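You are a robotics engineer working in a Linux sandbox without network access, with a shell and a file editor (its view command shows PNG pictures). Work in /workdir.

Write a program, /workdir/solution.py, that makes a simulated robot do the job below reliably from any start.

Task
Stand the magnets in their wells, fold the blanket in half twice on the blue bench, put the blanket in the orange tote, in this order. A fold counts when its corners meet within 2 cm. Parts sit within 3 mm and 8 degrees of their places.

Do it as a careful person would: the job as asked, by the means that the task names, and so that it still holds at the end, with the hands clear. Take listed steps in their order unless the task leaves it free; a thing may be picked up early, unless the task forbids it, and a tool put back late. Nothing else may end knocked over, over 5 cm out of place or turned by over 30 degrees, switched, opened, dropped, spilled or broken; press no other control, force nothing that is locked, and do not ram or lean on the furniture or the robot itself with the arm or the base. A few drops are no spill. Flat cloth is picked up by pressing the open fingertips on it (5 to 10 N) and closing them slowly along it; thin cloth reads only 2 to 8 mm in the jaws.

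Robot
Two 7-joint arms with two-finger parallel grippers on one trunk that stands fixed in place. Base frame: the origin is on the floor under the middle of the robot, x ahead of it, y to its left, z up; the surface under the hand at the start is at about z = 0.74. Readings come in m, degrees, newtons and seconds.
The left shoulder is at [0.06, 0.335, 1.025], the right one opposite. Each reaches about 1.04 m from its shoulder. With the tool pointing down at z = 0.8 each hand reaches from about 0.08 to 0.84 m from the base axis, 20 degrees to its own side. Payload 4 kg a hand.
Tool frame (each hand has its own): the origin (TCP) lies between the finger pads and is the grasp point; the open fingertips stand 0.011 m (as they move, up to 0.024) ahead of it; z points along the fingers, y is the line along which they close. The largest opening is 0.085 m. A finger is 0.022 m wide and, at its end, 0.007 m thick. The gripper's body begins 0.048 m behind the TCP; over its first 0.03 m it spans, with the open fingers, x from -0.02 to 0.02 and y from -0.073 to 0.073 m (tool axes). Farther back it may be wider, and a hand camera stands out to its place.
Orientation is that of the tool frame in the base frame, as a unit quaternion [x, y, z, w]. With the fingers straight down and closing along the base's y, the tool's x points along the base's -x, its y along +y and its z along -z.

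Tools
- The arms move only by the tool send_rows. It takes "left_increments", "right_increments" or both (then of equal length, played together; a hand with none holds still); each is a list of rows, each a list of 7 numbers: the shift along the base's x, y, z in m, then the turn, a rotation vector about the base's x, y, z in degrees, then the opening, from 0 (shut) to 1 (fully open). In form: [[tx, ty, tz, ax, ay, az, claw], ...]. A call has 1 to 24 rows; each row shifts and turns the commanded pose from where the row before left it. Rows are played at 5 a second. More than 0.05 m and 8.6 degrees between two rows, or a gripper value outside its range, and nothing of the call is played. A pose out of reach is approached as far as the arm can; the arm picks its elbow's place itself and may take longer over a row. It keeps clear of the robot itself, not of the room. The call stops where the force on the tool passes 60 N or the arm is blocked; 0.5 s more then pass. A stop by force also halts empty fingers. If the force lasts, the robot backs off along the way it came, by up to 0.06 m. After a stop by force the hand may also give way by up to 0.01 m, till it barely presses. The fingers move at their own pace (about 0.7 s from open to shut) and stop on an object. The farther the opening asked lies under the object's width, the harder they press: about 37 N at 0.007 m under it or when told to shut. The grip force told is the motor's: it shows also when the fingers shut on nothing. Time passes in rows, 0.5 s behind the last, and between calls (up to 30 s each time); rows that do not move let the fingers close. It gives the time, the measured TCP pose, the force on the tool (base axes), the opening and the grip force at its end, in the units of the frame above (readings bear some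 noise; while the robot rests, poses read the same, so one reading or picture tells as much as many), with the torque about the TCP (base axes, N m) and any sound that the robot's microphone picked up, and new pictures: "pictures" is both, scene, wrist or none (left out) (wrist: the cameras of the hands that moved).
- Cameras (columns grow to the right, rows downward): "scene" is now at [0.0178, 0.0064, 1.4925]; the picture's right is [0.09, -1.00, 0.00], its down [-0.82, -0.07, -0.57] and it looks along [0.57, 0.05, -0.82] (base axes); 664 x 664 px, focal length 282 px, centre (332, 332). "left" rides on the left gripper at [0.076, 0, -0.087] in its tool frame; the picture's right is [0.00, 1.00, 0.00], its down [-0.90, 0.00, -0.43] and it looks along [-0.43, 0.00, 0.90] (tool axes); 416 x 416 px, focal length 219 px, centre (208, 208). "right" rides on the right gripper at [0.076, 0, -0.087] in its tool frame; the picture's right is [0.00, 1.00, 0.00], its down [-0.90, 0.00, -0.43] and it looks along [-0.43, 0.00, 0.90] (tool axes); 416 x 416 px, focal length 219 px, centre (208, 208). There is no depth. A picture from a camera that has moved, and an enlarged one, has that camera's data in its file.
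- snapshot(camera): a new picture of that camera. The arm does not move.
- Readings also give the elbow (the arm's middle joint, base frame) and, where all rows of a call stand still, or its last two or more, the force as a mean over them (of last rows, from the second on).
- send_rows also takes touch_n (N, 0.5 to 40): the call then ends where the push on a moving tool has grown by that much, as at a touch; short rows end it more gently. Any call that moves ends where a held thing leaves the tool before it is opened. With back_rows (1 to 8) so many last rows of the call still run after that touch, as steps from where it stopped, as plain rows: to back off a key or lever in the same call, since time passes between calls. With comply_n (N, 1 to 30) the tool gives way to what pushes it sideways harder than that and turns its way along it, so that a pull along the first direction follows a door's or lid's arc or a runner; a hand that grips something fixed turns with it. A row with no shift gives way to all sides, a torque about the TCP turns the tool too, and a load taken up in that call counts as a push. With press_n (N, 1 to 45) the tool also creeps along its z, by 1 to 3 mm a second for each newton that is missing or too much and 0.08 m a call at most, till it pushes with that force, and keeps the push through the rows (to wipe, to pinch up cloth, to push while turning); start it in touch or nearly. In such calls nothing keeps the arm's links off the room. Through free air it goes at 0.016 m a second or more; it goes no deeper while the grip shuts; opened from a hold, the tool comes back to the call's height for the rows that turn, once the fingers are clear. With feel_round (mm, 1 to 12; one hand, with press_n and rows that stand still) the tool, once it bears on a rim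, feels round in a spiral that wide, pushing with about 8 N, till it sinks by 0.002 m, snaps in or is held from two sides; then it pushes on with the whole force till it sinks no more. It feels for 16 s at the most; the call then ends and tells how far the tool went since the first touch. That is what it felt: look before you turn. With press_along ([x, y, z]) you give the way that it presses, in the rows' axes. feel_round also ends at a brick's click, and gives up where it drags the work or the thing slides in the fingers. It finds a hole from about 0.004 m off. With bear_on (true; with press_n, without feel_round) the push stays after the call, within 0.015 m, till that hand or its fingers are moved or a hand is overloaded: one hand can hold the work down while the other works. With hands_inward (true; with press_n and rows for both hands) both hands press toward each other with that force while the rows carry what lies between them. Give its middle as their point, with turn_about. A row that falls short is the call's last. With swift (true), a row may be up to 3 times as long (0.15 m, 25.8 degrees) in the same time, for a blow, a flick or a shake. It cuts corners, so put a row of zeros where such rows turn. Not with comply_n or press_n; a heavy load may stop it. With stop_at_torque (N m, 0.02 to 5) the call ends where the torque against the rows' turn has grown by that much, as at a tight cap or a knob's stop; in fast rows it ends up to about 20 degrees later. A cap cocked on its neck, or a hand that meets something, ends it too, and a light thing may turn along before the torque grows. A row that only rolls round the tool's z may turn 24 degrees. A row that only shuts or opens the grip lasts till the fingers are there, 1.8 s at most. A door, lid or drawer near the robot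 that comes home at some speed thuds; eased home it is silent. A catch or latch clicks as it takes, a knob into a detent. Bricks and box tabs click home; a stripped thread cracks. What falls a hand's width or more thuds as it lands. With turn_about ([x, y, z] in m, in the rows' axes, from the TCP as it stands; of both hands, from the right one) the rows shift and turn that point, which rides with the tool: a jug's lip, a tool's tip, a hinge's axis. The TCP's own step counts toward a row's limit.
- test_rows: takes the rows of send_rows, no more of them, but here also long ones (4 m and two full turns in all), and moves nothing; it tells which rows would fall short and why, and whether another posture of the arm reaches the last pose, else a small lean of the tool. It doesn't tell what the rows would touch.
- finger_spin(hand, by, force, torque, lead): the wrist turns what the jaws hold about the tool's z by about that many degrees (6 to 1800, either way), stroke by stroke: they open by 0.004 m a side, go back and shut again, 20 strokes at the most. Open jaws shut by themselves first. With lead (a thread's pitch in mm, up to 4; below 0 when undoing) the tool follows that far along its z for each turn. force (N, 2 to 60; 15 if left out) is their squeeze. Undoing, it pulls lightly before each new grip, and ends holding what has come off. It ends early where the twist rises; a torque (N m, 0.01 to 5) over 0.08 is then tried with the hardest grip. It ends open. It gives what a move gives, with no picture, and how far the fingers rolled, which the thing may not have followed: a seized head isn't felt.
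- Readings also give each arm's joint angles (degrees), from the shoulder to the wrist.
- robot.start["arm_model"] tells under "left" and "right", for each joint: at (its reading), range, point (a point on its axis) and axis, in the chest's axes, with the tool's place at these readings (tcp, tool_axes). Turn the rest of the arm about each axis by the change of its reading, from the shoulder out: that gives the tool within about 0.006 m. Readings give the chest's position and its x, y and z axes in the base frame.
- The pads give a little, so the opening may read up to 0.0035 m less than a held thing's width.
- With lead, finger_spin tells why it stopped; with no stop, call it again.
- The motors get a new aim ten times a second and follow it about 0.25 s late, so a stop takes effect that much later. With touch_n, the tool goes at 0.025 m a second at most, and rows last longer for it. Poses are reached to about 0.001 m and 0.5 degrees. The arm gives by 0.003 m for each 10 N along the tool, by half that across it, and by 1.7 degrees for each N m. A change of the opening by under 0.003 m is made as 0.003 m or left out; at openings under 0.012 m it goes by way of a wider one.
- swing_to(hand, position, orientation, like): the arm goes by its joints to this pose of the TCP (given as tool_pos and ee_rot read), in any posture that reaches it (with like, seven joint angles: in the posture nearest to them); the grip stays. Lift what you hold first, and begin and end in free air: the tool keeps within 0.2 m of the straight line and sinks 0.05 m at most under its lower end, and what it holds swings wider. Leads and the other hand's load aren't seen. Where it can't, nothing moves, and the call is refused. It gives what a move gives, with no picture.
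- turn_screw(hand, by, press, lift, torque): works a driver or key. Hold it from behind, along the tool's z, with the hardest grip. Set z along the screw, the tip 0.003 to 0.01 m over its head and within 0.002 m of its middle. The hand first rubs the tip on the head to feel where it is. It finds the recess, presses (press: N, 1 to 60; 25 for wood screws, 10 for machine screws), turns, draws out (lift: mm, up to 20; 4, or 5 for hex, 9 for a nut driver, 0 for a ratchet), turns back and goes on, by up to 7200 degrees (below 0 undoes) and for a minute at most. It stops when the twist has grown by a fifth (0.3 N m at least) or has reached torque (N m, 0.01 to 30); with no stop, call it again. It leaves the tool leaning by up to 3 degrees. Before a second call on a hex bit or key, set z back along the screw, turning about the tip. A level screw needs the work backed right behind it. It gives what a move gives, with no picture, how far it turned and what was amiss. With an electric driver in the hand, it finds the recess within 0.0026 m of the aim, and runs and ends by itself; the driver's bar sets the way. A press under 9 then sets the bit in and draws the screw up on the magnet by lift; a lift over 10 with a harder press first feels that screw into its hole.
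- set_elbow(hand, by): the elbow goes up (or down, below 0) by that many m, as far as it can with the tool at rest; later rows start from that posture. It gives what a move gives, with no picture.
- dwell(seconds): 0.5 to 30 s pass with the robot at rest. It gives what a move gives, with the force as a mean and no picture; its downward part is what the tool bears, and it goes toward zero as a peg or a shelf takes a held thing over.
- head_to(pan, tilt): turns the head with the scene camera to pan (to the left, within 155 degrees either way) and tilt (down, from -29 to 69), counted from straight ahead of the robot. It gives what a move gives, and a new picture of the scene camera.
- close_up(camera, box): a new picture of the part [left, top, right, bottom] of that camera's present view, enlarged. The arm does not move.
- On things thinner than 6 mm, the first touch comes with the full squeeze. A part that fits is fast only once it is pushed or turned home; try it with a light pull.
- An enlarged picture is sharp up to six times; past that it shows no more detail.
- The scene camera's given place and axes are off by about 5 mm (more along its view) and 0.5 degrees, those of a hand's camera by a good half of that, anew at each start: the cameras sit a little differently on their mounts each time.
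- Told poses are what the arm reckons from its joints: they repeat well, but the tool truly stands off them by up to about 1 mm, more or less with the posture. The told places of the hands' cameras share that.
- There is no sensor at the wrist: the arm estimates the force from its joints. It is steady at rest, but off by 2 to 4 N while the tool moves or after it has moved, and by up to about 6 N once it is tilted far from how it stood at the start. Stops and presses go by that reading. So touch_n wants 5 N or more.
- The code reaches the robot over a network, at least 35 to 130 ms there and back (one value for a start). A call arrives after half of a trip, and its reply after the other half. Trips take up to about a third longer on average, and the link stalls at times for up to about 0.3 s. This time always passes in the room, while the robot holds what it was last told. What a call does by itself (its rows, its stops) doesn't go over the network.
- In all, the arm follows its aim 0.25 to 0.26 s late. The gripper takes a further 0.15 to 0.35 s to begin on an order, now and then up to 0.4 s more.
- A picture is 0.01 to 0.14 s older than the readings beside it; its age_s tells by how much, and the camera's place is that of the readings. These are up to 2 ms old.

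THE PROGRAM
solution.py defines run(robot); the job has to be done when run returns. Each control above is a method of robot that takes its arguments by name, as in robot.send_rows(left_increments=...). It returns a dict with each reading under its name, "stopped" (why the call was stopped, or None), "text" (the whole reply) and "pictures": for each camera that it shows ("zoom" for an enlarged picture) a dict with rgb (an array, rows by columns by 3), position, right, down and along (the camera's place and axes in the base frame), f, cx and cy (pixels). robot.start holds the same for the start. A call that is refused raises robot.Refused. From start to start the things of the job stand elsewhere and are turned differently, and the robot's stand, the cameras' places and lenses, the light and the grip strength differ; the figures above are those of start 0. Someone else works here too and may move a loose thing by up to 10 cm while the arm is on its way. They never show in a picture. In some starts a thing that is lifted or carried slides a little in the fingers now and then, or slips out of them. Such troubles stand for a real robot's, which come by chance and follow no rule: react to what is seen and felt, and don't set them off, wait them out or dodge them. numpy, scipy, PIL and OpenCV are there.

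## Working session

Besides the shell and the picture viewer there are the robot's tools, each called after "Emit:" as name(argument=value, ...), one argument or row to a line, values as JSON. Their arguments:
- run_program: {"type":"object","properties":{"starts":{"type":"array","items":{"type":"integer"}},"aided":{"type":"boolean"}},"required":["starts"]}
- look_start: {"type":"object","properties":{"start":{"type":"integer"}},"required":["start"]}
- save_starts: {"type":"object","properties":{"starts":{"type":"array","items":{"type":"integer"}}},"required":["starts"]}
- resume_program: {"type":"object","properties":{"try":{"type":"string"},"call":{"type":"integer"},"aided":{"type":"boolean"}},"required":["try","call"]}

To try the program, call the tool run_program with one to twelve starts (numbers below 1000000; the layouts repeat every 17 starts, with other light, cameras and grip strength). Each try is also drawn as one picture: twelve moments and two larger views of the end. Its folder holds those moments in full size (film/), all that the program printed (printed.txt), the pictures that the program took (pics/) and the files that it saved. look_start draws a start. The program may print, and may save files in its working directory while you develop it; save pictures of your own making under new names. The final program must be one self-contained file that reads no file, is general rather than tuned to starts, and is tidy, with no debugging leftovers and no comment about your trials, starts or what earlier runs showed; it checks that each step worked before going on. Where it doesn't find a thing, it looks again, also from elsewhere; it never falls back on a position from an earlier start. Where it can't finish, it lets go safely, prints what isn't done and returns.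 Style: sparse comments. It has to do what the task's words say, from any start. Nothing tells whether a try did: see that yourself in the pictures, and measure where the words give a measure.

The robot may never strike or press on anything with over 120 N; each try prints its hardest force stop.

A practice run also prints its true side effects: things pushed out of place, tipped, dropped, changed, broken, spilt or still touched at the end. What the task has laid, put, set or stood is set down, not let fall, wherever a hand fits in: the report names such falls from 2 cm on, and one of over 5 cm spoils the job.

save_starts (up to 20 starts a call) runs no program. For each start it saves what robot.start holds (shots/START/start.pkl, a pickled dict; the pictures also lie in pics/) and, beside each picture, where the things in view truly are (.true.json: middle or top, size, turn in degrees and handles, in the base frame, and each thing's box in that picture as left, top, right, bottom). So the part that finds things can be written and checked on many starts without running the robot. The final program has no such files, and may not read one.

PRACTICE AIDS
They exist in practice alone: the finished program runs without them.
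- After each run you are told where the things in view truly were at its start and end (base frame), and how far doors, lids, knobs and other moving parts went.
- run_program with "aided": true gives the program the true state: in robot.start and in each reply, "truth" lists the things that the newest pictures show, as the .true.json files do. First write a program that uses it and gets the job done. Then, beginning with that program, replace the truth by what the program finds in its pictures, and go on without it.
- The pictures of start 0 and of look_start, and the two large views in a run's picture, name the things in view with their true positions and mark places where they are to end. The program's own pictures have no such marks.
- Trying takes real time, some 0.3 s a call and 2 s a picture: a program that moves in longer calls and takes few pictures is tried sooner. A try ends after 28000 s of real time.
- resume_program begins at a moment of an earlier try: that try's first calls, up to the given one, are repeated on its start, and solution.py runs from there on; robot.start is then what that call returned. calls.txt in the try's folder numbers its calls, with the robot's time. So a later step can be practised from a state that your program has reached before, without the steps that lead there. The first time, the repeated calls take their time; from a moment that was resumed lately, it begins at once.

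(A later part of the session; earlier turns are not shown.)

```bash
cd /workdir && cat dev/cloth.py
```

```text
# ---------------------------------------------------------------- the blanket: shapes

SHORT, LONG = 0.355, 0.475
SIZES = ((LONG, SHORT), (SHORT, LONG))
DIAGONAL = math.hypot(SHORT, LONG)
JAWS, INSET, BEND = 0.058, 0.026, 0.003
TWO_PLIES, FOUR_PLIES = 0.0014, 0.0034
HEM, LET_GO = 0.03, 0.035
RIDGE, LOOP, ROLL = 0.02, 0.053, 0.038  # cloth in the fingers: first fold, second fold, packet


def shortfall(opening):
    """How far the open fingertips stand behind the shut ones."""
    return 0.0134 * (opening / STROKE) ** 2.7


def trail(f, sign, length, taken, clear=0.025, last=0.015, drag=0.0):
    """Stations that draw a hanging piece out flat round a frame's origin; `taken` of its length is in the fingers."""
    hang = length - taken
    path = ((-0.07 - drag, hang + clear), (0.07 - drag, max(hang - 0.055 - drag / 5, 0.04)), (hang - 0.011, last + 0.026), (hang - 0.005, last))
    return [f.shifted(sign * (a - length / 2), up) for a, up in path]


def haul(edge, hang, last=0.015):
    """Stations that lower a hanging piece before the bench's edge and draw it up over that."""
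    return [edge.shifted(a, up) for a, up in ((-0.04, hang + 0.04), (-0.04, 0.04), (0.02, 0.03), (hang + 0.03, last))]


def haul_flaps(edge):
    """The same for the two free corners that hang from the diagonal."""
    return [edge.shifted(a, up) for a, up in ((0.15, 0.33), (-0.06, 0.32), (-0.06, 0.11), (0.05, 0.1), (0.29, 0.09))]


def trail_tail(f, back=0.0):
    """Points on the way of a hand that trails the hanging blanket; its lowest end comes to lie farther back by `back`."""
    return [f(-0.12, 0, 0.62), f(0.13 - back / 2, 0, 0.43 - back / 2), f(0.38 - back / 2, 0, 0.27 - back / 2)]


def crease(corners, trust=(1, 1)):
    """The line that best mirrors each side's two corners onto each other, and the width across."""
    left, right = corners.mean(1)
    f = line(left, right)

    def misfit(x):
        g = Frame(f(x[0]), f.az + x[1])
        return [t * e for t, (a, b) in zip(trust, corners) for e in ((a + b - 2 * g.origin) @ g.ahead, (a - b) @ g.left)]

    shift, turn = optimize.least_squares(misfit, [0, 0], x_scale=[0.001, 0.2], gtol=1e-14).x
    return Frame(f(shift), f.az + turn), norm(left - right)


def crossing(f, g):
    """Where the crosswise axes of two frames meet."""
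    return f(0, g.local(f.origin)[0] / -(f.left @ g.ahead))


class Outline:
    """The blanket as one picture shows it, laid onto the bench top."""
    CELL = 0.0015

    def __init__(self, view, bench, centre, radius=0.45, z=TOP + 0.002):
        cells = grid(at(centre, z), radius, self.CELL)
        warm, green = view.sample((view.r - view.b) / (view.r + view.b), cells), view.sample(view.g / view.r, cells, 1)
        sure = ndimage.binary_opening(view.sample(view.yellow(), cells) > 0.5, iterations=2)
        cloth = (warm > 0.06) & (green > 0.73) & ndimage.binary_dilation(sure, iterations=5) & (bench.read(bench.space, cells) > -0.03)
        ring = next(iter(rings(ndimage.binary_opening(cloth, np.ones((3, 3))))), None)
        if ring is None or cv2.contourArea(ring) * self.CELL ** 2 < 0.001:
            raise Setback('the blanket is not in view')
        self.view = view
        inside = filled(ring, cloth)
        self.inside = at(cells[inside], TOP)
        shading = view.sample(ndimage.gaussian_gradient_magnitude(np.log(view.r + view.g), 0.8), cells)
        inner = ndimage.binary_erosion(inside, iterations=6)
        self.relief = (np.clip(shading / np.median(shading[inside]) - 2, 0, 4) * inner)[inside]
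        self.rim = at(cells[ring[:, 1], ring[:, 0]], TOP)
        backdrop = ndimage.binary_dilation((warm < -0.04) | (green < 0.67), np.ones((3, 3)), 4)
        self.clear = self.rim[backdrop[ring[:, 1], ring[:, 0]]]
        self.centre = self.inside.mean(0)

    def lobe(self, point, radius=0.04):
        """The share of a disc round a rim point that is cloth, and the way into the cloth."""
        near = self.inside[norm(self.inside - point) < radius]
        return len(near) * self.CELL ** 2 / (math.pi * radius ** 2), unit(near.mean(0) - point)

    def corner(self, toward):
        """The corner that stands out most that way, and the ways along its two edges if it lies flat and square."""
        index = (self.rim @ toward).argmax()
        tip = self.rim[index]
        ring = np.roll(self.rim, -index, 0)
        a, b = line(ring[30], ring[4]), line(ring[-30], ring[-4])
        if abs(a.left @ b.left) < 0.35 and self.view.shows(tip) and norm(crossing(a, b) - tip) < 0.008:
            return crossing(a, b), [a.left, b.left]
        return tip, []

    def roughness(self, a, b):
        """How uneven the cloth looks along a stretch of its rim."""
        ahead, left = line(a, b).local(self.inside)
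        return self.relief[(abs(ahead) < 0.06) & (abs(left) < norm(a - b) / 2)].mean()

    def edge(self, f, offsets, reach=0.04):
        """The straight edge near a frame's crosswise axis between two offsets, and how far the rim strays from it."""
        ahead, left = f.local(self.clear)
        near = (abs(ahead) < reach) & (left > min(offsets)) & (left < max(offsets))
        if near.sum() * self.CELL < 0.03:
            raise Setback('an edge of the blanket is not where it should be')
        fit = optimize.least_squares(lambda x: x[0] + x[1] * left[near] - ahead[near], [np.median(ahead[near]), 0],
                                     x_scale=[0.001, 0.01], loss='soft_l1', f_scale=0.001, gtol=1e-14)
        return Frame(f(fit.x[0]), f.az - math.degrees(fit.x[1])), np.percentile(abs(fit.fun), 90)

    def hems(self):
        """The straight stretches of rim that may be whole edges: a blemish, the ends, and the blanket's size from there."""
        ends = cv2.approxPolyDP(self.rim[:, :2].astype(np.float32), 0.012, True)[:, 0]
        ends = np.c_[ends, np.full(len(ends), TOP)]
        for (a, b), (length, width) in itertools.product(zip(ends, np.roll(ends, 1, 0)), SIZES):
            if line(a, b).local(self.centre)[0] < 0:
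                a, b = b, a
            f, lack = line(a, b), width - norm(a - b)
            if -0.025 < lack < 0.07 and length - 0.14 < f.local(self.rim)[0].max() < length + 0.06:
                try:
                    a, b = (self.edge(Frame(p, f.az), (0.01 * s, 0.08 * s), 0.015)[0].origin for p, s in ((a, -1), (b, 1)))
                except Setback:
                    continue
                rough = max(self.roughness(a, a - 0.08 * f.left), self.roughness(b, b + 0.08 * f.left))
                blunt = max(abs(self.lobe(p)[0] - 0.25) for p in (a, b))
                print('hem', width, round(lack, 3), round(rough, 2), round(blunt, 3), float(f.az), f.origin)
                if blunt < 0.13:
                    yield max(lack, 0) / 0.02 + rough / 0.3 + blunt / 0.05 + 3.5 * (width > length), (a, b), length, width

    def corners(self, az):
        """Where the four edges meet, by side (left, right) and end (ahead, behind), and how ragged the edges are."""
        centre, _, turn = cv2.minAreaRect(self.rim[:, :2].astype(np.float32))
        edges = []
        for quarter in (0, 180, 90, -90):
            f = Frame(np.r_[centre, TOP], az + wrap(4 * (turn - az)) / 4 + quarter)
            ahead, left = f.local(self.rim)
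            edges.append(self.edge(f.shifted(ahead.max()), 0.75 * np.array([left.min(), left.max()])))
        frames, strays = zip(*edges)
        return np.array([[crossing(side, end) for end in frames[:2]] for side in frames[2:]]), np.array(strays)


# ---------------------------------------------------------------- the blanket: where to work

def dangling(hand, p):
    return easiest(hand, p, tilt=45, tilts=(-20, 40 + 90 * min(p[..., 2].max() - TOP, 0.55)))


class Layout:
    """Chooses places and hand poses that both arms reach with ease."""

    def __init__(self, bench):
        self.bench = bench
        self.tails = {h: self.plan_tail(h) for h in HANDS}
        self.flaps = self.plan_flaps()
        self.picker, self.rough = self.plan_long_lay()

    def frames(self, footprint, turns, count=400):
        """Frames in which the points (ahead, left, margin) lie on free bench."""
        spots = self.bench.spots
        every = Frame(np.repeat(spots, len(turns), 0), np.tile(turns, len(spots)))
        lack = np.max([margin - self.bench.room(every(a, s)) for a, s, margin in footprint], 0)
        fitting = np.flatnonzero(lack <= max(np.sort(lack)[10], 0))
        near = norm(every.origin[fitting, :2]) < norm(every.origin[fitting, :2]).min() + 0.2
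        return every[np.random.default_rng(0).permutation(fitting[near])[:count]]

    def plan_tail(self, holder):
        """Where one hand trails the lowest end over the bench for the other."""
        taker = OTHER[holder]
        turns = self.bench.front.az + SIDE[holder] * np.arange(30, 151, 15)
        f = self.frames([(-0.12, 0, 0.09), (0.1, 0, 0.11), (0.3, 0, 0.08)], turns)
        track = [dangling(holder, p) for p in trail_tail(f)]
        cost = sum(c + self.hazard({holder: q, taker: resting(taker, self.bench.middle)}) for q, c in track)
        for a in (0, 0.17):
            q, c = choices(taker, f(a), f.az, 10, (-20, 40))
            cost += (c + self.hazard({taker: q, holder: track[-1][0][:, None]})).min(-1)
        return f[cost.argmin()]

    def plan_flaps(self):
        """Where at the bench's edge the blanket is drawn up when it hangs from its diagonal."""
        edge = self.bench.edge(0.23)
        cramped = sum(np.maximum(0.06 - self.bench.read(self.bench.clutter, edge(0.29, s * 0.27)), 0) for s in (-1, 1))
        return edge[(self.effort(self.abreast(haul_flaps(edge), DIAGONAL - 0.07)) + 60 * cramped).argmin()]

    def sheets(self, length, width):
        """Frames that face away from the robot, with room for the flat blanket."""
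        turns = self.bench.front.az + np.arange(-120, 121, 7.5)
        turns = turns[abs(wrap(turns - heading(self.bench.middle) / 2)) < 70]
        return self.frames([(a * length / 2, s * width / 2, 0.02) for s in (1, 0, -1) for a in (1.1, 0.3, -0.3, -1)], turns, 250)

    def plan_long_lay(self):
        """The hand that takes a flap, and where to lay the blanket so that the short edge on its side is within reach."""
        f = self.sheets(SHORT, LONG)
        laying = self.effort(self.abreast(trail(f, -1, SHORT, 0.04, last=LET_GO), LONG - 0.06, 60))
        plans = []
        for h in HANDS:
            side = Frame(f(0, SIDE[h] * (LONG / 2 - HEM)), f.az)
            cost = laying + 2 * np.minimum(*(self.astride(side.turned(turn), SHORT)[1] for turn in (90, -90)))
            plans.append((cost.min(), h, f[cost.argmin()]))
        print('rough', [(round(float(c), 1), h, float(f.az)) for c, h, f in plans])
        return min(plans, key=lambda plan: plan[0])[1:]

    def lays(self, length, width, taken):
        """The ways to draw the blanket out by an edge: forth or back, the stations, where it comes to lie, and a cost."""
        front, f = self.bench.edge(width / 2 + 0.02), self.sheets(length, width)
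        ways = [(sign, trail(f, sign, length, taken, last=LET_GO), f, 2) for sign in (1, -1)]
        ways.append((1, haul(front, length - taken, LET_GO), front.shifted(0.03 + length / 2), 0))
        for sign, stations, f, bias in ways:
            folding = np.min([self.astride(f.turned(turn), SHORT)[1] for turn in ((0,) if length > width else (90, -90))], 0)
            yield sign, stations, f, bias + 2 * folding + self.bench.crowding(f.box(length, width))

    def plan_short_lay(self, span):
        """The stations and the place for the blanket when it hangs from a short edge."""
        plans = []
        for _, stations, f, cost in self.lays(LONG, SHORT, 0.04):
            cost = cost + self.effort(self.abreast(stations, span, 60))
            best = cost.argmin()
            plans.append((cost[best], [g[best] for g in stations], f[best]))
        print('short', [round(float(plan[0]), 1) for plan in plans])
        return min(plans, key=lambda plan: plan[0])[1:]

    def plan_spread(self, ends, length, width):
        """For drawing the blanket out by a hem: the cost, the grips, the stations, and where it comes to lie."""
        hem, span = line(*ends).shifted(HEM), norm(ends[0] - ends[1])
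        plans = []
        for sign, stations, f, cost in self.lays(length, width, HEM + RIDGE):
            start = hem.turned(90 + 90 * sign)
            grips, pinching = self.astride(start, span)
            cost = cost + 2 * pinching + self.effort(self.track(start, grips, stations))
            best = cost.argmin()
            plans.append((cost[best], grips, [g[best] for g in stations], f[best].box(length + 0.06, width + 0.06)))
        print('spreading', [round(float(plan[0]), 1) for plan in plans])
        return min(plans, key=lambda plan: plan[0])

    def hazard(self, poses):
        """A cost for hands that come near each other or the things on the bench."""
        low = sum(np.maximum(0.01 - self.bench.headroom(balls(h, poses[h])[..., 1:8, :], RADII[1:8]), 0) for h in HANDS)
        gap = clearance(poses)
        return (np.maximum(0.06 - gap, 0) / 0.04) ** 2 + (np.maximum(0.015 - gap, 0) / 0.004) ** 2 + (low / 0.01) ** 2

    def pair(self, options):
        """The best of both hands' choices taken together, and its cost."""
        (a, left), (b, right) = (options[h] for h in HANDS)
        cost = left[..., :, None] + right[..., None, :] + self.hazard({'left': a[..., :, None, :], 'right': b[..., None, :, :]})
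        cost = cost.reshape(left.shape[:-1] + (-1,))
        i, j = np.divmod(cost.argmin(-1), right.shape[-1])
        return {'left': pick(a, i), 'right': pick(b, j)}, cost.min(-1)

    def effort(self, track):
        """A quick estimate of a track's cost."""
        return sum(sum(c.min(-1) for _, c in options.values())
                   + np.minimum(self.hazard({h: pick(q, c.argmin(-1)) for h, (q, c) in options.items()}), 1)
                   for options in track)

    def astride(self, f, width):
        """The best poses for pinching the two ends of a crease, and their cost."""
        turns, leans = np.repeat([-90, 90], 7), np.tile(np.arange(-20, 41, 10), 2)
        q = {h: pose(f(0, SIDE[h] * (width / 2 - INSET))[..., None, :], f.az[..., None] + turns, leans) for h in HANDS}
        return self.pair({h: (q[h], strain(h, q[h]) + ((leans - 5) / 60) ** 2) for h in HANDS})

    def abreast(self, stations, width, turn=30):
        """Both hands' choices at each station, side by side and turned toward each other."""
        for g in stations:
            up = g.origin[..., 2].max() - TOP
            yield {h: choices(h, g(0, SIDE[h] * width / 2), g.az - SIDE[h] * turn, 100 * up - 15, (-40, 55 + 90 * up), 45)
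                   for h in HANDS}

    def track(self, start, grips, stations):
        """Both hands' choices on the way that lifts a pinched line and takes it through the stations."""
        width = norm(grips['left'][:3] - grips['right'][:3])
        first = stations[0]
        lift = [Frame(at(start.origin + s * (first.origin - start.origin), TOP + r * (first.origin[..., 2] - TOP + 0.02)),
< truncated lines 273-453 >
...-20, 40), swing))
        return moved(q, 0.011 * np.sign(q[4]) * at(axes(q)[0], 0))

    def take_tail(self, holder):
        """Lets the blanket hang, trails its lowest end over the bench, and pinches that with the other hand."""
        arms, taker, f = self.arms, OTHER[holder], self.layout.tails[holder]
        back, extra, trailed = 0, 0, False
        for _ in range(4):
            if not trailed:
                arms.withdraw(taker)
                top, *rest = (dangling(holder, p)[0] for p in trail_tail(f, back))
                arms.go(holder, in_reach(holder, dangling(holder, at(arms.tip(holder), top[2]))[0]), top, rest=3)
                self.expect(f(0.1), 0.5)
                self.check_hold(holder)
                arms.go(holder, *rest, step=0.035)
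            self.check_hold(holder)
            outline = self.peek(taker, f.shifted(0.08), 0.36, 0.22)
            tip, edges = outline.corner(-f.ahead)
            inward = unit(sum(edges)) if edges else outline.lobe(tip)[1]
            q = self.end_grip(taker, tip + (0.031 + extra) * inward, heading(inward), 30)
            print('tail', f.local(tip), heading(inward) - f.az, bool(edges), strain(taker, q), q[3:])
            trailed = strain(taker, q) < 2
            if not trailed:
                back = np.clip(back + f.local(tip)[0] - 0.08, 0, 0.24)
            elif self.pinch(taker, q, 0.044 + extra):
                return
            else:
                extra += 0.008
        raise Setback('could not pinch the trailing end')

    def holds_diagonal(self):
        self.carry(self.layout.flaps.shifted(0.22, 0.22), min(self.span(), 0.42))
        return self.stretch(DIAGONAL) > DIAGONAL - 0.105

    def take_flap(self):
        """Lays the two free corners on the bench and changes one hand over to one; tells whether that worked."""
        arms, f, picker = self.arms, self.layout.flaps, self.layout.picker
        self.follow(self.layout.abreast(haul_flaps(f), self.span() - 0.02))
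        self.expect(f(0.2), 0.5)
        arms.grip([picker], STROKE)
        kept = at(arms.tip(OTHER[picker]), TOP)
        for extra in (0, 0.004, 0.008):
            outline = self.peek(picker, Frame(f(0.12, SIDE[picker] * 0.04), f.az), 0.26, 0.36)
            corners = [outline.corner(way(f.az + 180 - SIDE[picker] * turn)) for turn in (30, 15, 45, 0, -25)]
            print('flap', [(np.round(f.local(tip), 3), bool(edges), round(apart(tip, kept), 3)) for tip, edges in corners])
            corners = [(tip, edges) for tip, edges in corners if edges and f.local(tip)[0] < 0.2]
            if not corners:
                break
            tip, edges = max(corners, key=lambda corner: apart(corner[0], kept))
            across, along = sorted(edges, key=lambda edge: edge @ (kept - tip))
            q = self.end_grip(picker, tip + (HEM + extra) * across + (INSET + extra) * along, heading(along), 15)
            if strain(picker, q) < 3 and self.pinch(picker, q, 0.044 + extra):
                return True
        return False

    def holds_edge(self):
        self.carry(self.layout.rough.shifted(0, 0.4), min(self.span(), SHORT - 0.11), 60)
        return SHORT - 0.115 < self.stretch(LONG) < LONG - 0.01

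    def lay_down(self, stations, whereabouts):
        """Lets go of the edge that was drawn through some stations."""
        self.drawn = unit(at(stations[-1].origin - stations[0].origin, 0))
        self.whereabouts = whereabouts
        self.let_go()

    def lay_by_edge(self):
        span, f = self.span() - 0.012, self.layout.rough
        if span > SHORT - 0.03:
            middle = Frame(f(0, SIDE[self.layout.picker] * (LONG - 0.1 - span) / 2), f.az)
            stations, size = trail(middle, -1, SHORT, 0.04, last=LET_GO), (SHORT, LONG)
        else:
            (stations, f), size = self.layout.plan_short_lay(span), (LONG, SHORT)
        self.follow(self.layout.abreast(stations, span, 60))
        self.lay_down(stations, f.box(*np.add(size, 0.06)))

    def lay_roughly(self, holder):
        """Goes hand over hand by the lowest end to two opposite corners, then to an edge, and lays the blanket down."""
        for _ in range(10):
            try:
                self.take_tail(holder)
                holder = OTHER[holder]
                if self.holds_diagonal():
                    holder = self.layout.picker
                    if self.take_flap() and self.holds_edge():
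                        return self.lay_by_edge()
            except Setback as setback:
                print('SETBACK', setback, self.arms.now['time'])
                if not any(map(self.arms.holds, HANDS)):
                    raise
            holder = holder if self.arms.holds(holder) else OTHER[holder]
        raise Setback('could not get hold of an edge')

    def spread(self, grips, stations, whereabouts):
        """Takes the blanket by an edge and draws it out flat."""
        self.arms.reach({h: moved(q, 0.07 * UP) for h, q in grips.items()})
        self.gather(grips, 0.044)
        self.take_along(stations)
        self.lay_down(stations, whereabouts)

    def find(self):
        """The outline of the whole blanket."""
        for size in (0.5, 0.6, 0.6):
            try:
                outline = self.inspect(self.whereabouts)
            except Setback:
                self.expect(survey_bench(self.arms, self.bench.tote).heap, size)
                continue
            centre, sides, turn = cv2.minAreaRect(outline.rim[:, :2].astype(np.float32))
            hidden = (~outline.view.unscreened(outline.rim)).mean()
            print('found', hidden, sides)
            self.whereabouts = Frame(np.r_[centre, TOP], turn).box(*(np.array(sides) + 0.06 + 0.3 * hidden))
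            if hidden < 0.1 + 2 * (size - 0.5):
                return outline
        raise Setback('got no clear view of the blanket')

    def flat_corners(self, outline):
        """The corners, those of the surer end first, if the blanket lies flat; else None.

        The end that trailed last is sure. The other may then be tucked in, for it drops open when it hangs.
        """
        _, sides, turn = cv2.minAreaRect(outline.rim[:, :2].astype(np.float32))
        f = Frame(np.tile(outline.centre, (2, 1)), turn + 90 * (sides[0] < sides[1]) + np.array([0, 180]))
        if abs(np.sort(sides) - (SHORT, LONG)).max() > 0.065:
            return None
        corners, strays = outline.corners(f.az[self.layout.astride(f, SHORT)[1].argmin()])
        trailed = abs(f.ahead[0] @ self.drawn) > 0.8
        doubts = corners[0] @ self.drawn if trailed else [outline.roughness(*corners[:, end]) for end in (0, 1)]
        corners = corners[:, np.argsort(doubts)]
        lengths, widths = norm(corners[:, 0] - corners[:, 1]) - LONG, norm(corners[0] - corners[1]) - SHORT
        blunt = norm(outline.rim - corners[..., None, :]).min(-1) * outline.view.unscreened(corners)
        print('size', 1000 * lengths, 1000 * widths, 1000 * strays, 1000 * blunt.ravel(), [outline.roughness(*corners[:, end]) for end in (0, 1)], corners[..., :2].ravel())
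        if (lengths.max() > 0.015 or lengths.min() < (-0.065 if trailed else -0.012) or (abs(widths) > (0.012, 0.025)).any()
                or blunt[:, 0].max() > 0.009 or strays[2:].max() > 0.005):
            return None
        corners[:, 1] = corners[:, 0] + LONG * unit(corners[:, 1] - corners[:, 0])
        return corners

    def spreads(self, outline):
        """Plans for drawing the blanket out again, best first; not by the edge that was held last, which may hide a tuck."""
        plans = [(blemish, self.layout.plan_spread(ends, *size)) for blemish, ends, *size in outline.hems()
                 if line(*ends).ahead @ self.drawn > -0.7]
        return [plan[1:] for _, plan in sorted(plans, key=lambda p: p[0] + p[1][0] / 15) if plan[0] < 40]

    def unfold(self):
        """Works on the blanket, by how it looks, until it lies flat; gives its corners."""
        spreads = failures = 0
        for _ in range(16):
            try:
                outline = self.find()
                with contextlib.suppress(Setback):
                    corners = self.flat_corners(outline)
                    if corners is not None:
                        return corners
                plans = self.spreads(outline) if spreads < 4 else []
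                if len(plans) > failures // 2:
                    spreads += 1
                    self.spread(*plans[failures // 2])
                    print('STAGE spread', self.arms.now['time'])
                else:
                    spreads = 0
                    self.lay_roughly(self.take_any(outline, 0.008 * (failures % 3)))
                    print('STAGE rough', self.arms.now['time'])
                failures = 0
            except Setback as setback:
                print('SETBACK', setback, self.arms.now['time'])
                failures += 1
                self.put_down()
        raise Setback('could not lay the blanket flat')

    # Folding

    def inspect(self, points, z=TOP + 0.002):
        return Outline(self.arms.overlook(points), self.bench, points.mean(0), z=z)

    def measure(self, f, length, width, z=TOP + 0.002):
        """The corners of the piece, which must lie flat and be of the given size."""
        self.whereabouts = f.box(length + 0.08, width + 0.08)
        corners, strays = self.inspect(self.whereabouts, z).corners(f.az)
        lengths, widths = norm(corners[:, 0] - corners[:, 1]) - length, norm(corners[0] - corners[1]) - width
        print('size', 1000 * lengths, 1000 * widths, 1000 * strays, corners[..., :2].ravel())
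        if max(abs(lengths).max(), abs(widths).max()) > 0.03:
            raise Setback('the blanket does not lie as it should')
        return corners

    def hover(self, f, width, height):
        """Takes both hands over the ends of a line; gives the outlines that they see."""
        reply = self.arms.reach({h: moved(q, height * UP) for h, q in self.layout.astride(f, width)[0].items()}, 'wrist')
        return [Outline(self.arms.look(h, reply), self.bench, f.origin, 0.35) for h in HANDS]

    def refine(self, corners, ends):
        """The corners again, each side's as the hand over that side sees the given ends."""
        f, width = crease(corners)
        corners = corners.copy()
        for side, outline in enumerate(self.hover(f, width, 0.6 * norm(corners[0, 0] - corners[0, 1]) - 0.08)):
            inward = np.array([0.02, 0.11]) * (2 * side - 1)
            try:
                shifts = [outline.edge(Frame(corners[side, end], f.az), inward, 0.015)[0].origin - corners[side, end] for end in ends]
            except Setback:
                continue
            print('refine', side, [round(1000 * s @ f.ahead, 1) for s in shifts])
            corners[side] += shifts
        return corners

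    def take_along(self, stations):
        """Lifts the pinched line, so that the plies hang together, and lays them down through the stations."""
        grips = {h: self.arms.pose(h) for h in HANDS}
        if not self.lift(*HANDS):
            raise Setback('could not pinch the crease')
        self.follow(self.layout.track(line(*(at(grips[h][:3], TOP) for h in HANDS)), grips, stations))

    def fold_once(self, corners):
        """Folds the long way, by the crease; gives the plan for the second fold."""
        f, width = crease(self.refine(corners, [0]))
        stations, second, sign = self.layout.plan_folds(f, self.place())
        self.gather(self.layout.astride(f, width)[0], 0.042)
        self.take_along(stations)
        self.sweep_off(0.03 * stations[0].ahead)
        return self.measure(second, SHORT, LONG / 2), sign

    def fold_again(self, corners, sign):
        """Folds across the first fold; the ridge is gathered tall, so that the jaws hold both plies below its top."""
        arms = self.arms
        opener = HANDS[int((corners[0, 0] - corners[1, 0]) @ self.bench.ahead > 0)]
        f, width = crease(self.refine(corners, [0, 1]), [1 if h == opener else 0.4 for h in HANDS])
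        grips = self.layout.astride(f.shifted(-sign * BEND), width)[0]
        strokes = self.variant
        print('variant', strokes)
        for i, narrow in enumerate(strokes):
            if i:
                self.ease_off()
                arms.grip(HANDS, 0.076)
            self.gather(grips, 0.076, narrow, above=0.003 if i else 0.04, force=10)
        arms.look('left'), arms.look('right')
        if not self.has_all_plies():
            raise Setback('could not pinch both plies')
        packet = f.shifted(sign * 0.02)
        self.take_along(trail(packet, sign, SHORT / 2, 0.035 + sum(0.076 - s for s in strokes[:-1]) / 2, 0.04, drag=0.1))
        self.sweep_off(0.03 * sign * f.ahead, 0.035, 0.02)
        return packet

    def take_packet(self, f, sign):
        """One finger of each hand holds the packet down, and the other rolls its crease up against that."""
        for _ in range(3):
            corners = self.measure(f, SHORT / 2 - 0.008, LONG / 2)
            ends = corners[:, int(sign > 0)]
            f, width = line(*corners.mean(1)), norm(ends[0] - ends[1])
            grips = self.layout.astride(line(*ends).shifted(sign * (0.124 + 0.031)), width)[0]
            for q in grips.values():
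                q[5] = -2 * sign * (axes(q)[1] @ f.ahead)
            self.arms.reach({h: moved(q, 0.07 * UP) for h, q in grips.items()})
            self.gather(grips, 0.062, 0.016, drift=-0.023 * sign * f.ahead)
            if self.has_all_plies():
                return f
            self.sweep_off(0.03 * sign * f.ahead, 0.035, 0.02)
        raise Setback('could not pick up the folded blanket')

    def put_away(self, packet, sign):
        stations = self.layout.into_tote(self.place(), self.take_packet(packet, sign), sign, SHORT / 2)
        self.take_along(stations)
        self.sweep_off(0.02 * sign * stations[0].ahead, 0.035, 0.02)
        self.measure(Frame(self.place().origin, stations[0].az), SHORT / 2 - 0.008, LONG / 2, TOP + FLOOR + 0.002)

    def fold_and_store(self):
        """Folds the blanket and lays it in the tote, starting over when a step fails."""
        for _ in range(5):
            corners = self.unfold()
            print('STAGE flat', self.arms.now['time'])
            try:
                corners, sign = self.fold_once(corners)
                print('STAGE half', self.arms.now['time'])
                self.bench.tote = survey_tote(self.arms, self.bench.tote)[0]
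                packet = self.fold_again(corners, sign)
                print('STAGE quarter', self.arms.now['time'])
                self.put_away(packet, sign)
                print('STAGE done', self.arms.now['time'])
                return
            except Setback as setback:
                print('SETBACK', setback, self.arms.now['time'])
                self.put_down()
        raise Setback('the folds did not come out right')
```

```bash
cd /workdir && sed -n 268,458p dev/cloth.py
```

```text
    def track(self, start, grips, stations):
        """Both hands' choices on the way that lifts a pinched line and takes it through the stations."""
        width = norm(grips['left'][:3] - grips['right'][:3])
        first = stations[0]
        lift = [Frame(at(start.origin + s * (first.origin - start.origin), TOP + r * (first.origin[..., 2] - TOP + 0.02)),
                      start.az + s * wrap(first.az - start.az)) for s, r in ((0.05, 0.5), (0.2, 1), (0.6, 1))]
        for g in lift + stations:
            up = g.origin[..., 2].max() - TOP
            options = {h: choices(h, g(0, SIDE[h] * width / 2), q[3] + g.az - start.az, q[4], (-20, 40 + 100 * up),
                                  roll=45 if up < 0.035 else 60) for h, q in grips.items()}
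            yield {h: (q, cost + ((q[..., 4] - grips[h][4]) / 50) ** 2) for h, (q, cost) in options.items()}

    def into_tote(self, place, start, sign, length):
        """Stations that lay the packet across the tote."""
        f = Frame(place.origin, place.az + math.copysign(90, wrap(start.az - place.az)))
        return trail(f.shifted(sign * 0.006, FLOOR), sign, length, ROLL, clear=0.05)

    def plan_folds(self, start, place):
        """Where at the bench's edge the first fold is drawn up; the second crease, and the way the packet is drawn."""
        edge, hang = self.bench.edge(SHORT / 2 + 0.02), LONG / 2 - RIDGE
        hauling = (self.effort(self.track(start, self.astride(start, SHORT)[0], haul(edge, hang))) + norm(edge.origin - start.origin)
                   + self.bench.crowding(edge.shifted(0.15).box(LONG / 2, SHORT)))
        plans = []
        for turn, sign in itertools.product((90, -90), (1, -1)):
            creases = Frame(edge(0.03 + LONG / 4), edge.az + turn)
            cost = hauling + sum(3 * self.astride(creases.shifted(sign * a), LONG / 2)[1] for a in (0, 0.08))
            f = creases[cost.argmin()]
            packing = self.track(f, self.astride(f, LONG / 2)[0], self.into_tote(place, f, sign, SHORT / 2))
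            plans.append((cost.min() + sum(self.pair(options)[1] for options in packing), haul(edge[cost.argmin()], hang), f, sign))
        print('packing', [(round(float(c), 1), float(f.az), s) for c, _, f, s in plans])
        return min(plans, key=lambda plan: plan[0])[1:]


# ---------------------------------------------------------------- the blanket: handling

class Blanket:
    def __init__(self, arms, bench, bed):
        self.arms, self.bench, self.layout = arms, bench, Layout(bench)
        self.bed = bed
        self.drawn = np.zeros(3)
        self.expect(bench.heap)

    def place(self):
        """The middle of the tote's large compartment."""
        return self.bench.tote.shifted(self.bed)

    def expect(self, centre, size=0.4):
        """Notes where to look for the blanket next."""
        self.whereabouts = Frame(at(centre, TOP), self.bench.front.az).box(size, size)

    def check_hold(self, *hands):
        if not all(self.arms.holds(h) for h in hands or HANDS):
            raise Setback('the blanket slipped out')

    def gather(self, poses, wide, narrow=0.012, above=0.04, drift=np.zeros(3), force=8):
        """Presses the open fingertips on the cloth and draws them together along it; the hands go by drift meanwhile."""
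        arms = self.arms
        for h in poses:
            arms.claw[h] = wide / STROKE
        arms.glide({h: [moved(q, (up + 0.00018 * abs(q[4])) * UP) for up in (above, 0.006 - shortfall(wide))]
                    for h, q in poses.items()})
        count = round((wide - narrow) / 0.006)
        widths = np.linspace(wide, narrow, count + 1)
        shifts = drift / count - 0.6 * np.diff(shortfall(widths))[:, None] * UP
        press = dict(press_n=force, press_along=[0, 0, -1])
        for _ in range(3):
            arms.play({h: [[0] * 6 + [wide / STROKE]] * 4 for h in poses}, **press)
            if all(arms.now[h + '_ft_force'][2] > 5 for h in poses):
                break
        arms.play({h: np.c_[shifts, np.zeros((count, 3)), widths[1:] / STROKE] for h in poses}, **press)
        for h in poses:
            arms.claw[h] = narrow / STROKE
        print('pinch', [(arms.gap(h), arms.now[h + '_ft_force'][2]) for h in poses])

    def ease_off(self):
        self.arms.play({h: [[0, 0, 0.007, 0, 0, 0, self.arms.claw[h]]] for h in HANDS})

    def has_all_plies(self):
        self.arms.grip(HANDS, 0)
        print('pinch', [(self.arms.gap(h), self.arms.now[h + '_grasp_force']) for h in HANDS])
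        return min(map(self.arms.gap, HANDS)) > FOUR_PLIES

    def lift(self, *hands):
        """Shuts the fingers and lifts what they pinch off the bench; tells whether it came along."""
        rows = [[0, 0, 0.012, 0, 0, 0, 0]] * 2 + [[0] * 7]
        if self.arms.claw[hands[0]]:
            rows = [[0, 0, 0.002, 0, 0, 0, 0]] + [[0] * 7] * 6 + rows
        self.arms.claw.update(dict.fromkeys(hands, 0))
        self.drawn = np.zeros(3)
        self.arms.play({h: rows for h in hands})
        print('lifted', [(self.arms.gap(h), self.arms.now[h + '_grasp_force']) for h in hands])
        return all(self.arms.gap(h) > TWO_PLIES for h in hands)

    def pinch(self, hand, q, opening):
        self.gather({hand: q}, opening)
        return self.lift(hand)

    def beside(self, hand, q, cost):
        """The best of a hand's choices, with the other hand where it is."""
        cost = cost + self.layout.hazard({hand: q, OTHER[hand]: self.arms.pose(OTHER[hand])})
        return q.reshape(-1, 6)[cost.argmin()]

    def carry(self, station, width, turn=30):
        """Lifts both hands a little and brings them side by side."""
        goals = self.layout.pair(next(self.layout.abreast([station], width, turn)))[0]
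        self.arms.glide({h: [in_reach(h, moved(self.arms.pose(h), 0.08 * UP)), goals[h]] for h in HANDS})
        self.check_hold()

    def follow(self, track):
        """Lets the hanging piece come to rest, and lays it down through the last three stations."""
        track = [self.layout.pair(options)[0] for options in track]
        for part, step, rest in ((track[:-3], 0.04, 3), (track[-3:], 0.028, 0)):
            self.arms.glide({h: [p[h] for p in part] for h in HANDS}, step=step, rest=rest)
            print('follow', [self.arms.gap(h) for h in HANDS])
            self.check_hold()

    def sweep_off(self, ahead, opening=0.026, rise=0.0):
        """Opens the fingers and brushes the gathered cloth down ahead of them."""
        arms = self.arms
        arms.grip(HANDS, opening)
        steps = (0.006 * UP + ahead / 3, (0.008 + rise) * UP + ahead, 0.08 * UP + ahead)
        arms.glide({h: [moved(arms.pose(h), d) for d in steps] for h in HANDS}, step=0.02)

    def span(self):
        return norm(self.arms.tip('left') - self.arms.tip('right'))

    def stretch(self, most):
        """Draws the hands apart until the cloth is taut; gives the span."""
        arms = self.arms
        along = unit(arms.tip('left') - arms.tip('right'))
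        for _ in range(3):
            more = max(most - self.span(), 0.004) / 2 * along
            reply = arms.glide({h: [moved(arms.pose(h), SIDE[h] * more)] for h in HANDS}, step=0.01, ease=False, touch_n=7)
            if not reply['stopped'] or np.subtract(reply['right_ft_force'], reply['left_ft_force']) @ along > 4:
                break
        print('stretch', self.span())
        self.check_hold()
        return self.span()

    def let_go(self):
        self.arms.grip(HANDS, max(JAWS, *map(self.arms.gap, HANDS)))
        self.arms.rise(*HANDS, z=TOP + 0.1)

    def put_down(self):
        """Sets whatever is held aloft down on the free bench, and opens the hands."""
        arms, f = self.arms, self.layout.flaps.shifted(0.25)
        holders = [h for h in HANDS if arms.holds(h)]
        if any(arms.tip(h)[2] > TOP + 0.1 for h in holders):
            self.expect(f.origin, 0.5)
            with contextlib.suppress(Setback):
                if len(holders) == 2:
                    for up in (0.4, 0.06):
                        self.carry(f.shifted(0, up), min(self.span(), 0.3))
                else:
                    hand, = holders
                    arms.withdraw(OTHER[hand])
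                    arms.go(hand, *(dangling(hand, at(p, TOP + up))[0]
                                    for p, up in ((arms.tip(hand), 0.55), (f.origin, 0.55), (f.origin, 0.06))))
        self.let_go()

    # From the heap to the flat sheet

    def take_any(self, outline, extra):
        """Pinches the heap at its most pointed end."""
        rim = outline.rim[::8]
        lobes = [outline.lobe(p) for p in rim]
        spots = rim + (0.03 + 1.5 * extra) * np.array([inward for _, inward in lobes])
        hand = nearer(outline.centre)
        q, cost = easiest(hand, spots, swing=30)
        cost += 3 * np.array([share for share, _ in lobes]) - 2 * norm(rim - outline.centre)
        cost += (self.bench.read(self.bench.space, q) < 0.04) + 3 * (abs(self.bench.tote.outside(q)) < 0.05)
        self.arms.reach({hand: in_reach(hand, moved(q[cost.argmin()], 0.12 * UP))})
        if not self.pinch(hand, q[cost.argmin()], JAWS + extra):
            raise Setback('could not pick up the blanket')
        return hand

    def peek(self, hand, f, length, width):
        """The outline in a part of the bench, as the free hand sees it."""
        self.arms.claw[hand] = 1.0
        self.arms.rise(hand, z=TOP + 0.1)
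        view = self.arms.view_from(hand, self.beside(hand, *sightings(hand, f.box(length, width))))
        return Outline(view, self.bench, f.origin, 0.3)

    def end_grip(self, hand, point, az, swing):
        """A pose with the low edges of the fingertips astride a point, facing along a line either way."""
        q = self.beside(hand, *choices(hand, np.tile(point, (2, 1)), az + np.array([0, 180]), 10, (-20, 40), swing))
        return moved(q, 0.011 * np.sign(q[4]) * at(axes(q)[0], 0))

    def take_tail(self, holder):
        """Lets the blanket hang, trails its lowest end over the bench, and pinches that with the other hand."""
        arms, taker, f = self.arms, OTHER[holder], self.layout.tails[holder]
```

```bash
cd /workdir && cat dev/room.py dev/main.py dev/resume.py dev/dbg.py dev/t31.py build.sh var.sh dev/sub.py
```

```text
# ---------------------------------------------------------------- the tote and the bench

RIM, FLOOR = 0.032, 0.004


class Tote(Frame):
    """The tote's middle and long axis, as one view shows them."""

    def __init__(self, view, az):
        ring = next(iter(rings(view.orange())), None)
        if ring is None:
            raise Setback('the tote is not in view')
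        rim = view.ground(ring, TOP + RIM)
        centre, size, turn = cv2.minAreaRect(rim[:, :2].astype(np.float32))
        self.width, self.length = sorted(size)
        if not 0.12 < self.width < self.length < 0.6:
            raise Setback('the tote is not in view')
        turn += 90 * (size[0] < size[1])
        super().__init__(np.r_[centre, TOP], az + wrap(2 * (turn - az)) / 2)
        hull = cv2.contourArea(cv2.convexHull(rim[:, :2].astype(np.float32)))
        self.whole = view.shows(rim, 3).all() and ring[:, 1].max() < 0.81 * len(view.rgb) and hull > 0.94 * self.width * self.length

    def outside(self, points):
        """How far points lie outside the rim."""
        ahead, left = self.local(points)
        return np.maximum(abs(ahead) - self.length / 2, abs(left) - self.width / 2)

    def divider(self, wells):
        """Where along the tote the wall behind the row of wells stands, given where that is."""
        return 2 * wells - math.copysign(self.length / 2, wells)


def sight_tote(arms):
    """The tote as the scene camera shows it."""
    view = arms.look('scene')
    pan = float(heading(view.axes[2]))
    for turn in (35, -35, 70, -70, 0):
        try:
            return Tote(view, pan)
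        except Setback:
            view = arms.look('scene', arms.call('head_to', pan=pan + turn, tilt=50))
    raise Setback('the tote was not found')


def survey_tote(arms, tote):
    """The tote and a view of it from above."""
    for margin in (0.07, 0.12, 0.18, 0.12):
        view = arms.overlook(tote.shifted(0, RIM).box(tote.length + margin, tote.width + margin))
        try:
            tote = Tote(view, tote.az)
        except Setback:
            arms.reach({})
            tote = sight_tote(arms)
            continue
        print('tote', tote.origin, tote.az, tote.length, tote.width, tote.whole)
        if tote.whole:
            return tote, view
    raise Setback('got no clear view of the tote')


class Bench:
    """A map of the blue bench: its near edge, the blanket's place, and the room round that."""
    CELL, RADIUS = 0.005, 0.9

    def __init__(self, views, centre, tote):
        self.tote = tote
        self.cells = cells = grid(at(centre, TOP), self.RADIUS, self.CELL)
        blue = ndimage.binary_opening(np.any([v.sample(v.pale_blue(), cells) > 0.5 for v in views], 0), iterations=2)
        if not blue.any():
            raise Setback('the bench is not in view')
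        ring = rings(ndimage.binary_closing(blue, iterations=4))[0]
        hull = filled(cv2.convexHull(ring), blue)
        yellow = np.any([v.sample(v.yellow(), cells) > 0.5 for v in views], 0) & hull & ~blue
        heap = next(iter(rings(ndimage.binary_opening(yellow, iterations=2))), None)
        if heap is None:
            raise Setback('the blanket is not in view')
        heap = filled(heap, blue)
        self.heap = cells[heap].mean(0)
        free = (blue | ndimage.binary_dilation(heap, iterations=4)) & hull
        free = ~ndimage.binary_opening(~free, iterations=2, border_value=1) | (tote.outside(cells) < 0.03) & hull
        self.space = self.CELL * (ndimage.distance_transform_edt(free) - ndimage.distance_transform_edt(~free) - 2)
        self.clutter = self.CELL * ndimage.distance_transform_edt(~ndimage.binary_opening(hull & ~free, iterations=3))
        self.front = self.near_edge(ring)
        self.ahead = self.front.ahead
        self.depth = self.front.local(cells[hull])[0].max()
        spots = cells[::3, ::3].reshape(-1, 3)
        self.spots = spots[(self.room(spots) > 0.012) & (norm(spots - self.heap) < 0.55)]
        self.middle = self.spots[self.room(self.spots).argmax()]

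    def near_edge(self, ring):
        rim = self.cells[ring[:, 1], ring[:, 0]]
        corners = cv2.approxPolyDP(cv2.convexHull(ring), 3, True)[:, 0]
        corners = self.cells[corners[:, 1], corners[:, 0]]
        sides = [line(a, b) for a, b in zip(corners, np.roll(corners, 1, 0))]
        sides = [Frame(f.origin, f.az + 180 * (f.local(self.heap)[0] < 0)) for f in sides]
        f = max(sides, key=lambda f: (f.origin @ f.ahead > 0) * (abs(f.local(rim)[0]) < 0.015).sum())
        ahead, left = f.local(rim[abs(f.local(rim)[0]) < 0.02])
        slope, offset = np.polyfit(left, ahead, 1)
        return Frame(f(offset + 2 * self.CELL), wrap(f.az - math.degrees(slope)))

    def read(self, field, points):
        index = (points[..., :2] - self.cells[0, 0, :2]) / self.CELL
        values = ndimage.map_coordinates(field, index.reshape(-1, 2).T, order=1, mode='nearest')
        return values.reshape(index.shape[:-1])

    def room(self, points):
        """How far points lie from anything that is not free bench."""
        return np.minimum(self.read(self.space, points), self.tote.outside(points))

    def crowding(self, points):
        """A cost for cloth that is drawn along close by the tote or other things."""
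        return (np.maximum(0.07 - np.minimum(self.read(self.clutter, points), self.tote.outside(points)), 0).max(0) / 0.025) ** 2

    def headroom(self, centres, radii):
        """How far some balls keep from what stands on the bench and from the wall behind it."""
        outside = self.tote.outside(centres)
        floor = np.where(abs(outside) < 0.7 * radii + 0.004, RIM + 0.004, (outside < 0) * 0.008)
        wall = self.depth - 0.05 - self.front.local(centres)[0]
        floor = np.where(self.read(self.clutter, centres) < radii + 0.01, np.where(wall < 0.22, 0.3, 0.13), floor)
        return (np.minimum(centres[..., 2] - TOP - floor, wall) - radii).min(-1)

    def edge(self, margin):
        """Frames along the near edge that have free bench to both sides."""
        along = self.front.local(self.heap)[1] + np.arange(-0.5, 0.5, 0.01)[:, None]
        room = np.min([self.room(self.front(a, along + s * margin)) for a in (0.04, 0.14, 0.24) for s in (-1, 0, 1)], 0)
        along = along[room >= min(room.max(), 0.004)]
        return Frame(self.front(0, along), np.full(len(along), self.front.az))


def line(left, right):
    return Frame((left + right) / 2, heading(left - right) - 90)


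def survey_bench(arms, tote):
    """Maps the bench from the head and both hands; the head turns for more views if need be."""
    reply = arms.reach({}, pictures='both')
    views = [arms.look(camera, reply) for camera in ('scene', *HANDS)]
    for turn in (35, -35, 0):
        with contextlib.suppress(Setback):
            bench = Bench(views, arms.focus, tote)
            arms.focus = bench.middle
            return bench
        views.append(arms.look('scene', arms.call('head_to', pan=float(heading(tote.origin)) + turn, tilt=50)))
    raise Setback('the blanket was not found on the blue bench')


# ---------------------------------------------------------------- the job

def clear_off(arms):
    """Opens both hands and takes them away from the work."""
    for hand in HANDS:
        with contextlib.suppress(Setback):
            arms.rise(hand, z=TOP + 0.1)
    with contextlib.suppress(Setback):
        arms.reach({})


def run(robot):
    arms = Arms(robot)
    undone = 'the magnets, the folds and the blanket in the tote'
    try:
        for hand in HANDS:
            arms.swing(hand, arms.rest_pose(hand))
        for hand in HANDS:
            arms.look(hand)
        magnets = Magnets(arms, sight_tote(arms))
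        magnets.stand()
        print('STAGE magnets', arms.now['time'])
        undone = 'the folds and the blanket in the tote'
        Blanket(arms, survey_bench(arms, magnets.tote), magnets.bed()).fold_and_store()
        undone = 'the magnets'
        magnets.check()
    except Setback as setback:
        print(f'Not done: {undone}; {setback}.')
    clear_off(arms)


def resumed(robot, centre=(0.52, -0.265), az=0.0, claw=1.0):
    arms = Arms.__new__(Arms); arms.robot = robot; arms.now = robot.start; arms.claw = {h: claw for h in HANDS}; arms.gain = {}; arms.shift = {}
    tote = Tote.__new__(Tote); Frame.__init__(tote, np.array([*centre, TOP]), az); tote.length, tote.width = 0.345, 0.228
    bench = Bench.__new__(Bench); bench.tote = tote
    bench.cells = cells = grid(tote(0.1, 0.4), Bench.RADIUS, Bench.CELL)
    u, v = tote.local(cells)
    bench.space = np.minimum.reduce([u + 0.21, 0.42 - u, v + 0.21, 0.71 - v]); bench.clutter = np.maximum(0.71 - v, 0)
    bench.heap = tote(0.05, 0.42); bench.front = Frame(tote(-0.21, 0.3), az); bench.ahead = bench.front.ahead; bench.depth = 0.63
    spots = cells[::3, ::3].reshape(-1, 3)
    bench.spots = spots[(bench.room(spots) > 0.012) & (norm(spots - bench.heap) < 0.55)]
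    bench.middle = bench.spots[bench.room(bench.spots).argmax()]
    arms.focus = bench.middle
    return arms, bench

mm = lambda x: np.round(1000 * np.array(x)).astype(int).tolist()
def state(robot, arms, name, g):
    c = robot.corners(); d = c - c.mean(0)
    print(name, mm(np.c_[d @ g.ahead, d @ g.left, d[:, 2]]), 'worst', mm(max(norm(p - q) for p in c for q in c)), 'mid', mm(c.mean(0)), [arms.gap(h) for h in HANDS], robot.truth['blanket']['top_z'], robot.truth['blanket']['lies_open'])


import time as _time, traceback as _tb, builtins as _bi, json as _json
np.set_printoptions(precision=4, suppress=True, linewidth=220, legacy='1.25')
_LOG = open('log.txt', 'w', buffering=1)
def print(*a):
    _LOG.write('## ' + ' '.join(map(str, a)) + '\n')
    if a[0] in ('size', 'follow', 'pinch', 'stretch', 'tail', 'flap', 'found') and _SPY and 'blanket' in _SPY[0].truth:
        c = _SPY[0].corners(); d = [int(1000 * norm(c[i] - c[j])) for i, j in ((0, 1), (1, 2), (2, 3), (3, 0), (0, 2), (1, 3))]
        rel = np.round(1000 * (c - c.mean(0))).astype(int).tolist() if max(d) < 80 else np.round(1000 * (c - [0, 0, TOP])).astype(int).tolist()
        _LOG.write(f'##      TRUE {d} {rel} top {_SPY[0].truth["blanket"]["top_z"]}\n')
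_SPY = []

class Spy:
    def __init__(s, robot):
        _SPY.append(s); s.r = robot; s.start = robot.start; s.Refused = robot.Refused; s.n = 0; s.truth = {}; s.note(robot.start); s.t0 = _time.time(); s.last = None; s.cap = 1e9; s.t = 0
    def note(s, r):
        for t in r.get('truth') or []: s.truth[t['name']] = t
    def corners(s): return np.array(s.truth['blanket']['own_corners'])
    def __getattr__(s, name):
        def f(**k):
            if s.t > s.cap: raise TimeoutError('cap')
            r = getattr(s.r, name)(**k); s.n += 1; s.note(r); s.t = r.get('time') or s.t
            who = '<'.join(x.name for x in _tb.extract_stack()[::-1] if x.name not in ('f', 'call', 'play', 'glide', 'go', '<module>', 'run', '_run_code', '_run_module_as_main', '_run_module_code', 'run_path', '<listcomp>', '<dictcomp>'))
            who = '<'.join(who.split('<')[:5])
            line = f'[{s.n}] {name} {who} t={r.get("time")} real={_time.time()-s.t0:.0f} {"+".join(r.get("pictures") or {})}'
            if 'time' in r:
                for h in HANDS:
                    if h + '_increments' in k or k.get('hand') == h:
                        tip = np.array(r[h + '_tool_pos']) + Rotation.from_quat(r[h + '_ee_rot']).apply([0, 0, TIP])
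                        line += f' | {h[0]} {tip} F{r[h+"_ft_force"]} gap {r[h+"_finger_gap"]} g{r[h+"_grasp_force"]} q{np.round(r[h+"_joint angles"]).astype(int)}'
            _LOG.write(line + '\n')
            for l in r['text'].split('\n'):
                if not l.startswith(('left_', 'right_', 'time', 'chest', 'head pan', 'left joints', 'right joints', 'taken', 'stops so far')): _LOG.write('     > ' + l[:200] + '\n')
            if 'blanket' in s.truth and s.truth['blanket']['own_corners'] != s.last:
                s.last = s.truth['blanket']['own_corners']
                _LOG.write(f'     c {s.last} open {s.truth["blanket"]["lies_open"]} top {s.truth["blanket"]["top_z"]}\n')
            return r
        return f

def run(robot):
    robot = Spy(robot); robot.cap = KKK
    try:
        arms = Arms(robot)
        for hand in HANDS: arms.swing(hand, arms.rest_pose(hand))
        for hand in HANDS: arms.look(hand)
        tote = survey_tote(arms, sight_tote(arms))[0]
        b = Blanket(arms, survey_bench(arms, tote), 0.0275)
        n = int(robot.start['pictures']['scene']['rgb'].sum())
        for k in range(9):
            b.variant = [(0.03, 0.012), (0.036, 0.036, 0.012)][(n + k) % 2]
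            corners = b.unfold()
            print('STAGE flat', arms.now['time'])
            try:
                corners, sign = b.fold_once(corners)
                print('STAGE half', arms.now['time'])
                packet = b.fold_again(corners, sign)
                g = Frame(packet.origin, packet.az + 90 - 90 * sign)
                state(robot, arms, 'RES fold2', g)
                b.measure = lambda f, l, w, z=TOP + 0.002: Blanket.inspect(b, f.box(l + 0.08, w + 0.08), z).corners(f.az)[0]
                f = b.take_packet(packet, sign)
                b.take_along(trail(packet, sign, SHORT / 2, ROLL, 0.04, drag=0.1))
                b.sweep_off(0.03 * sign * f.ahead, 0.035, 0.02)
                state(robot, arms, 'RES again', g)
                b.put_away(packet, sign)
                state(robot, arms, 'RES tote', g)
                print('STAGE done', arms.now['time'])
                return
            except Setback as setback:
                print('SETBACK', setback, arms.now['time'])
                b.put_down()
            b.__dict__.pop('measure', None)
    except Exception:
        print(_tb.format_exc())
        robot.cap = 1e9
        robot.snapshot(camera='scene')
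#!/bin/sh
cat dev/core.py dev/room.py dev/magnets.py dev/cloth.py dev/main.py dev/dbg.py dev/resume.py ${1:-dev/t1.py} > solution.py && python3 -m py_compile solution.py
#!/bin/sh
sed "s/KKK/$2/" $1 > /tmp/var.py && ./build.sh /tmp/var.py; date
def sub(path, pairs):
    s=open(path).read()
    for a,b in pairs:
        assert s.count(a)==1,(path,a,s.count(a))
        s=s.replace(a,b)
    open(path,'w').write(s)
```

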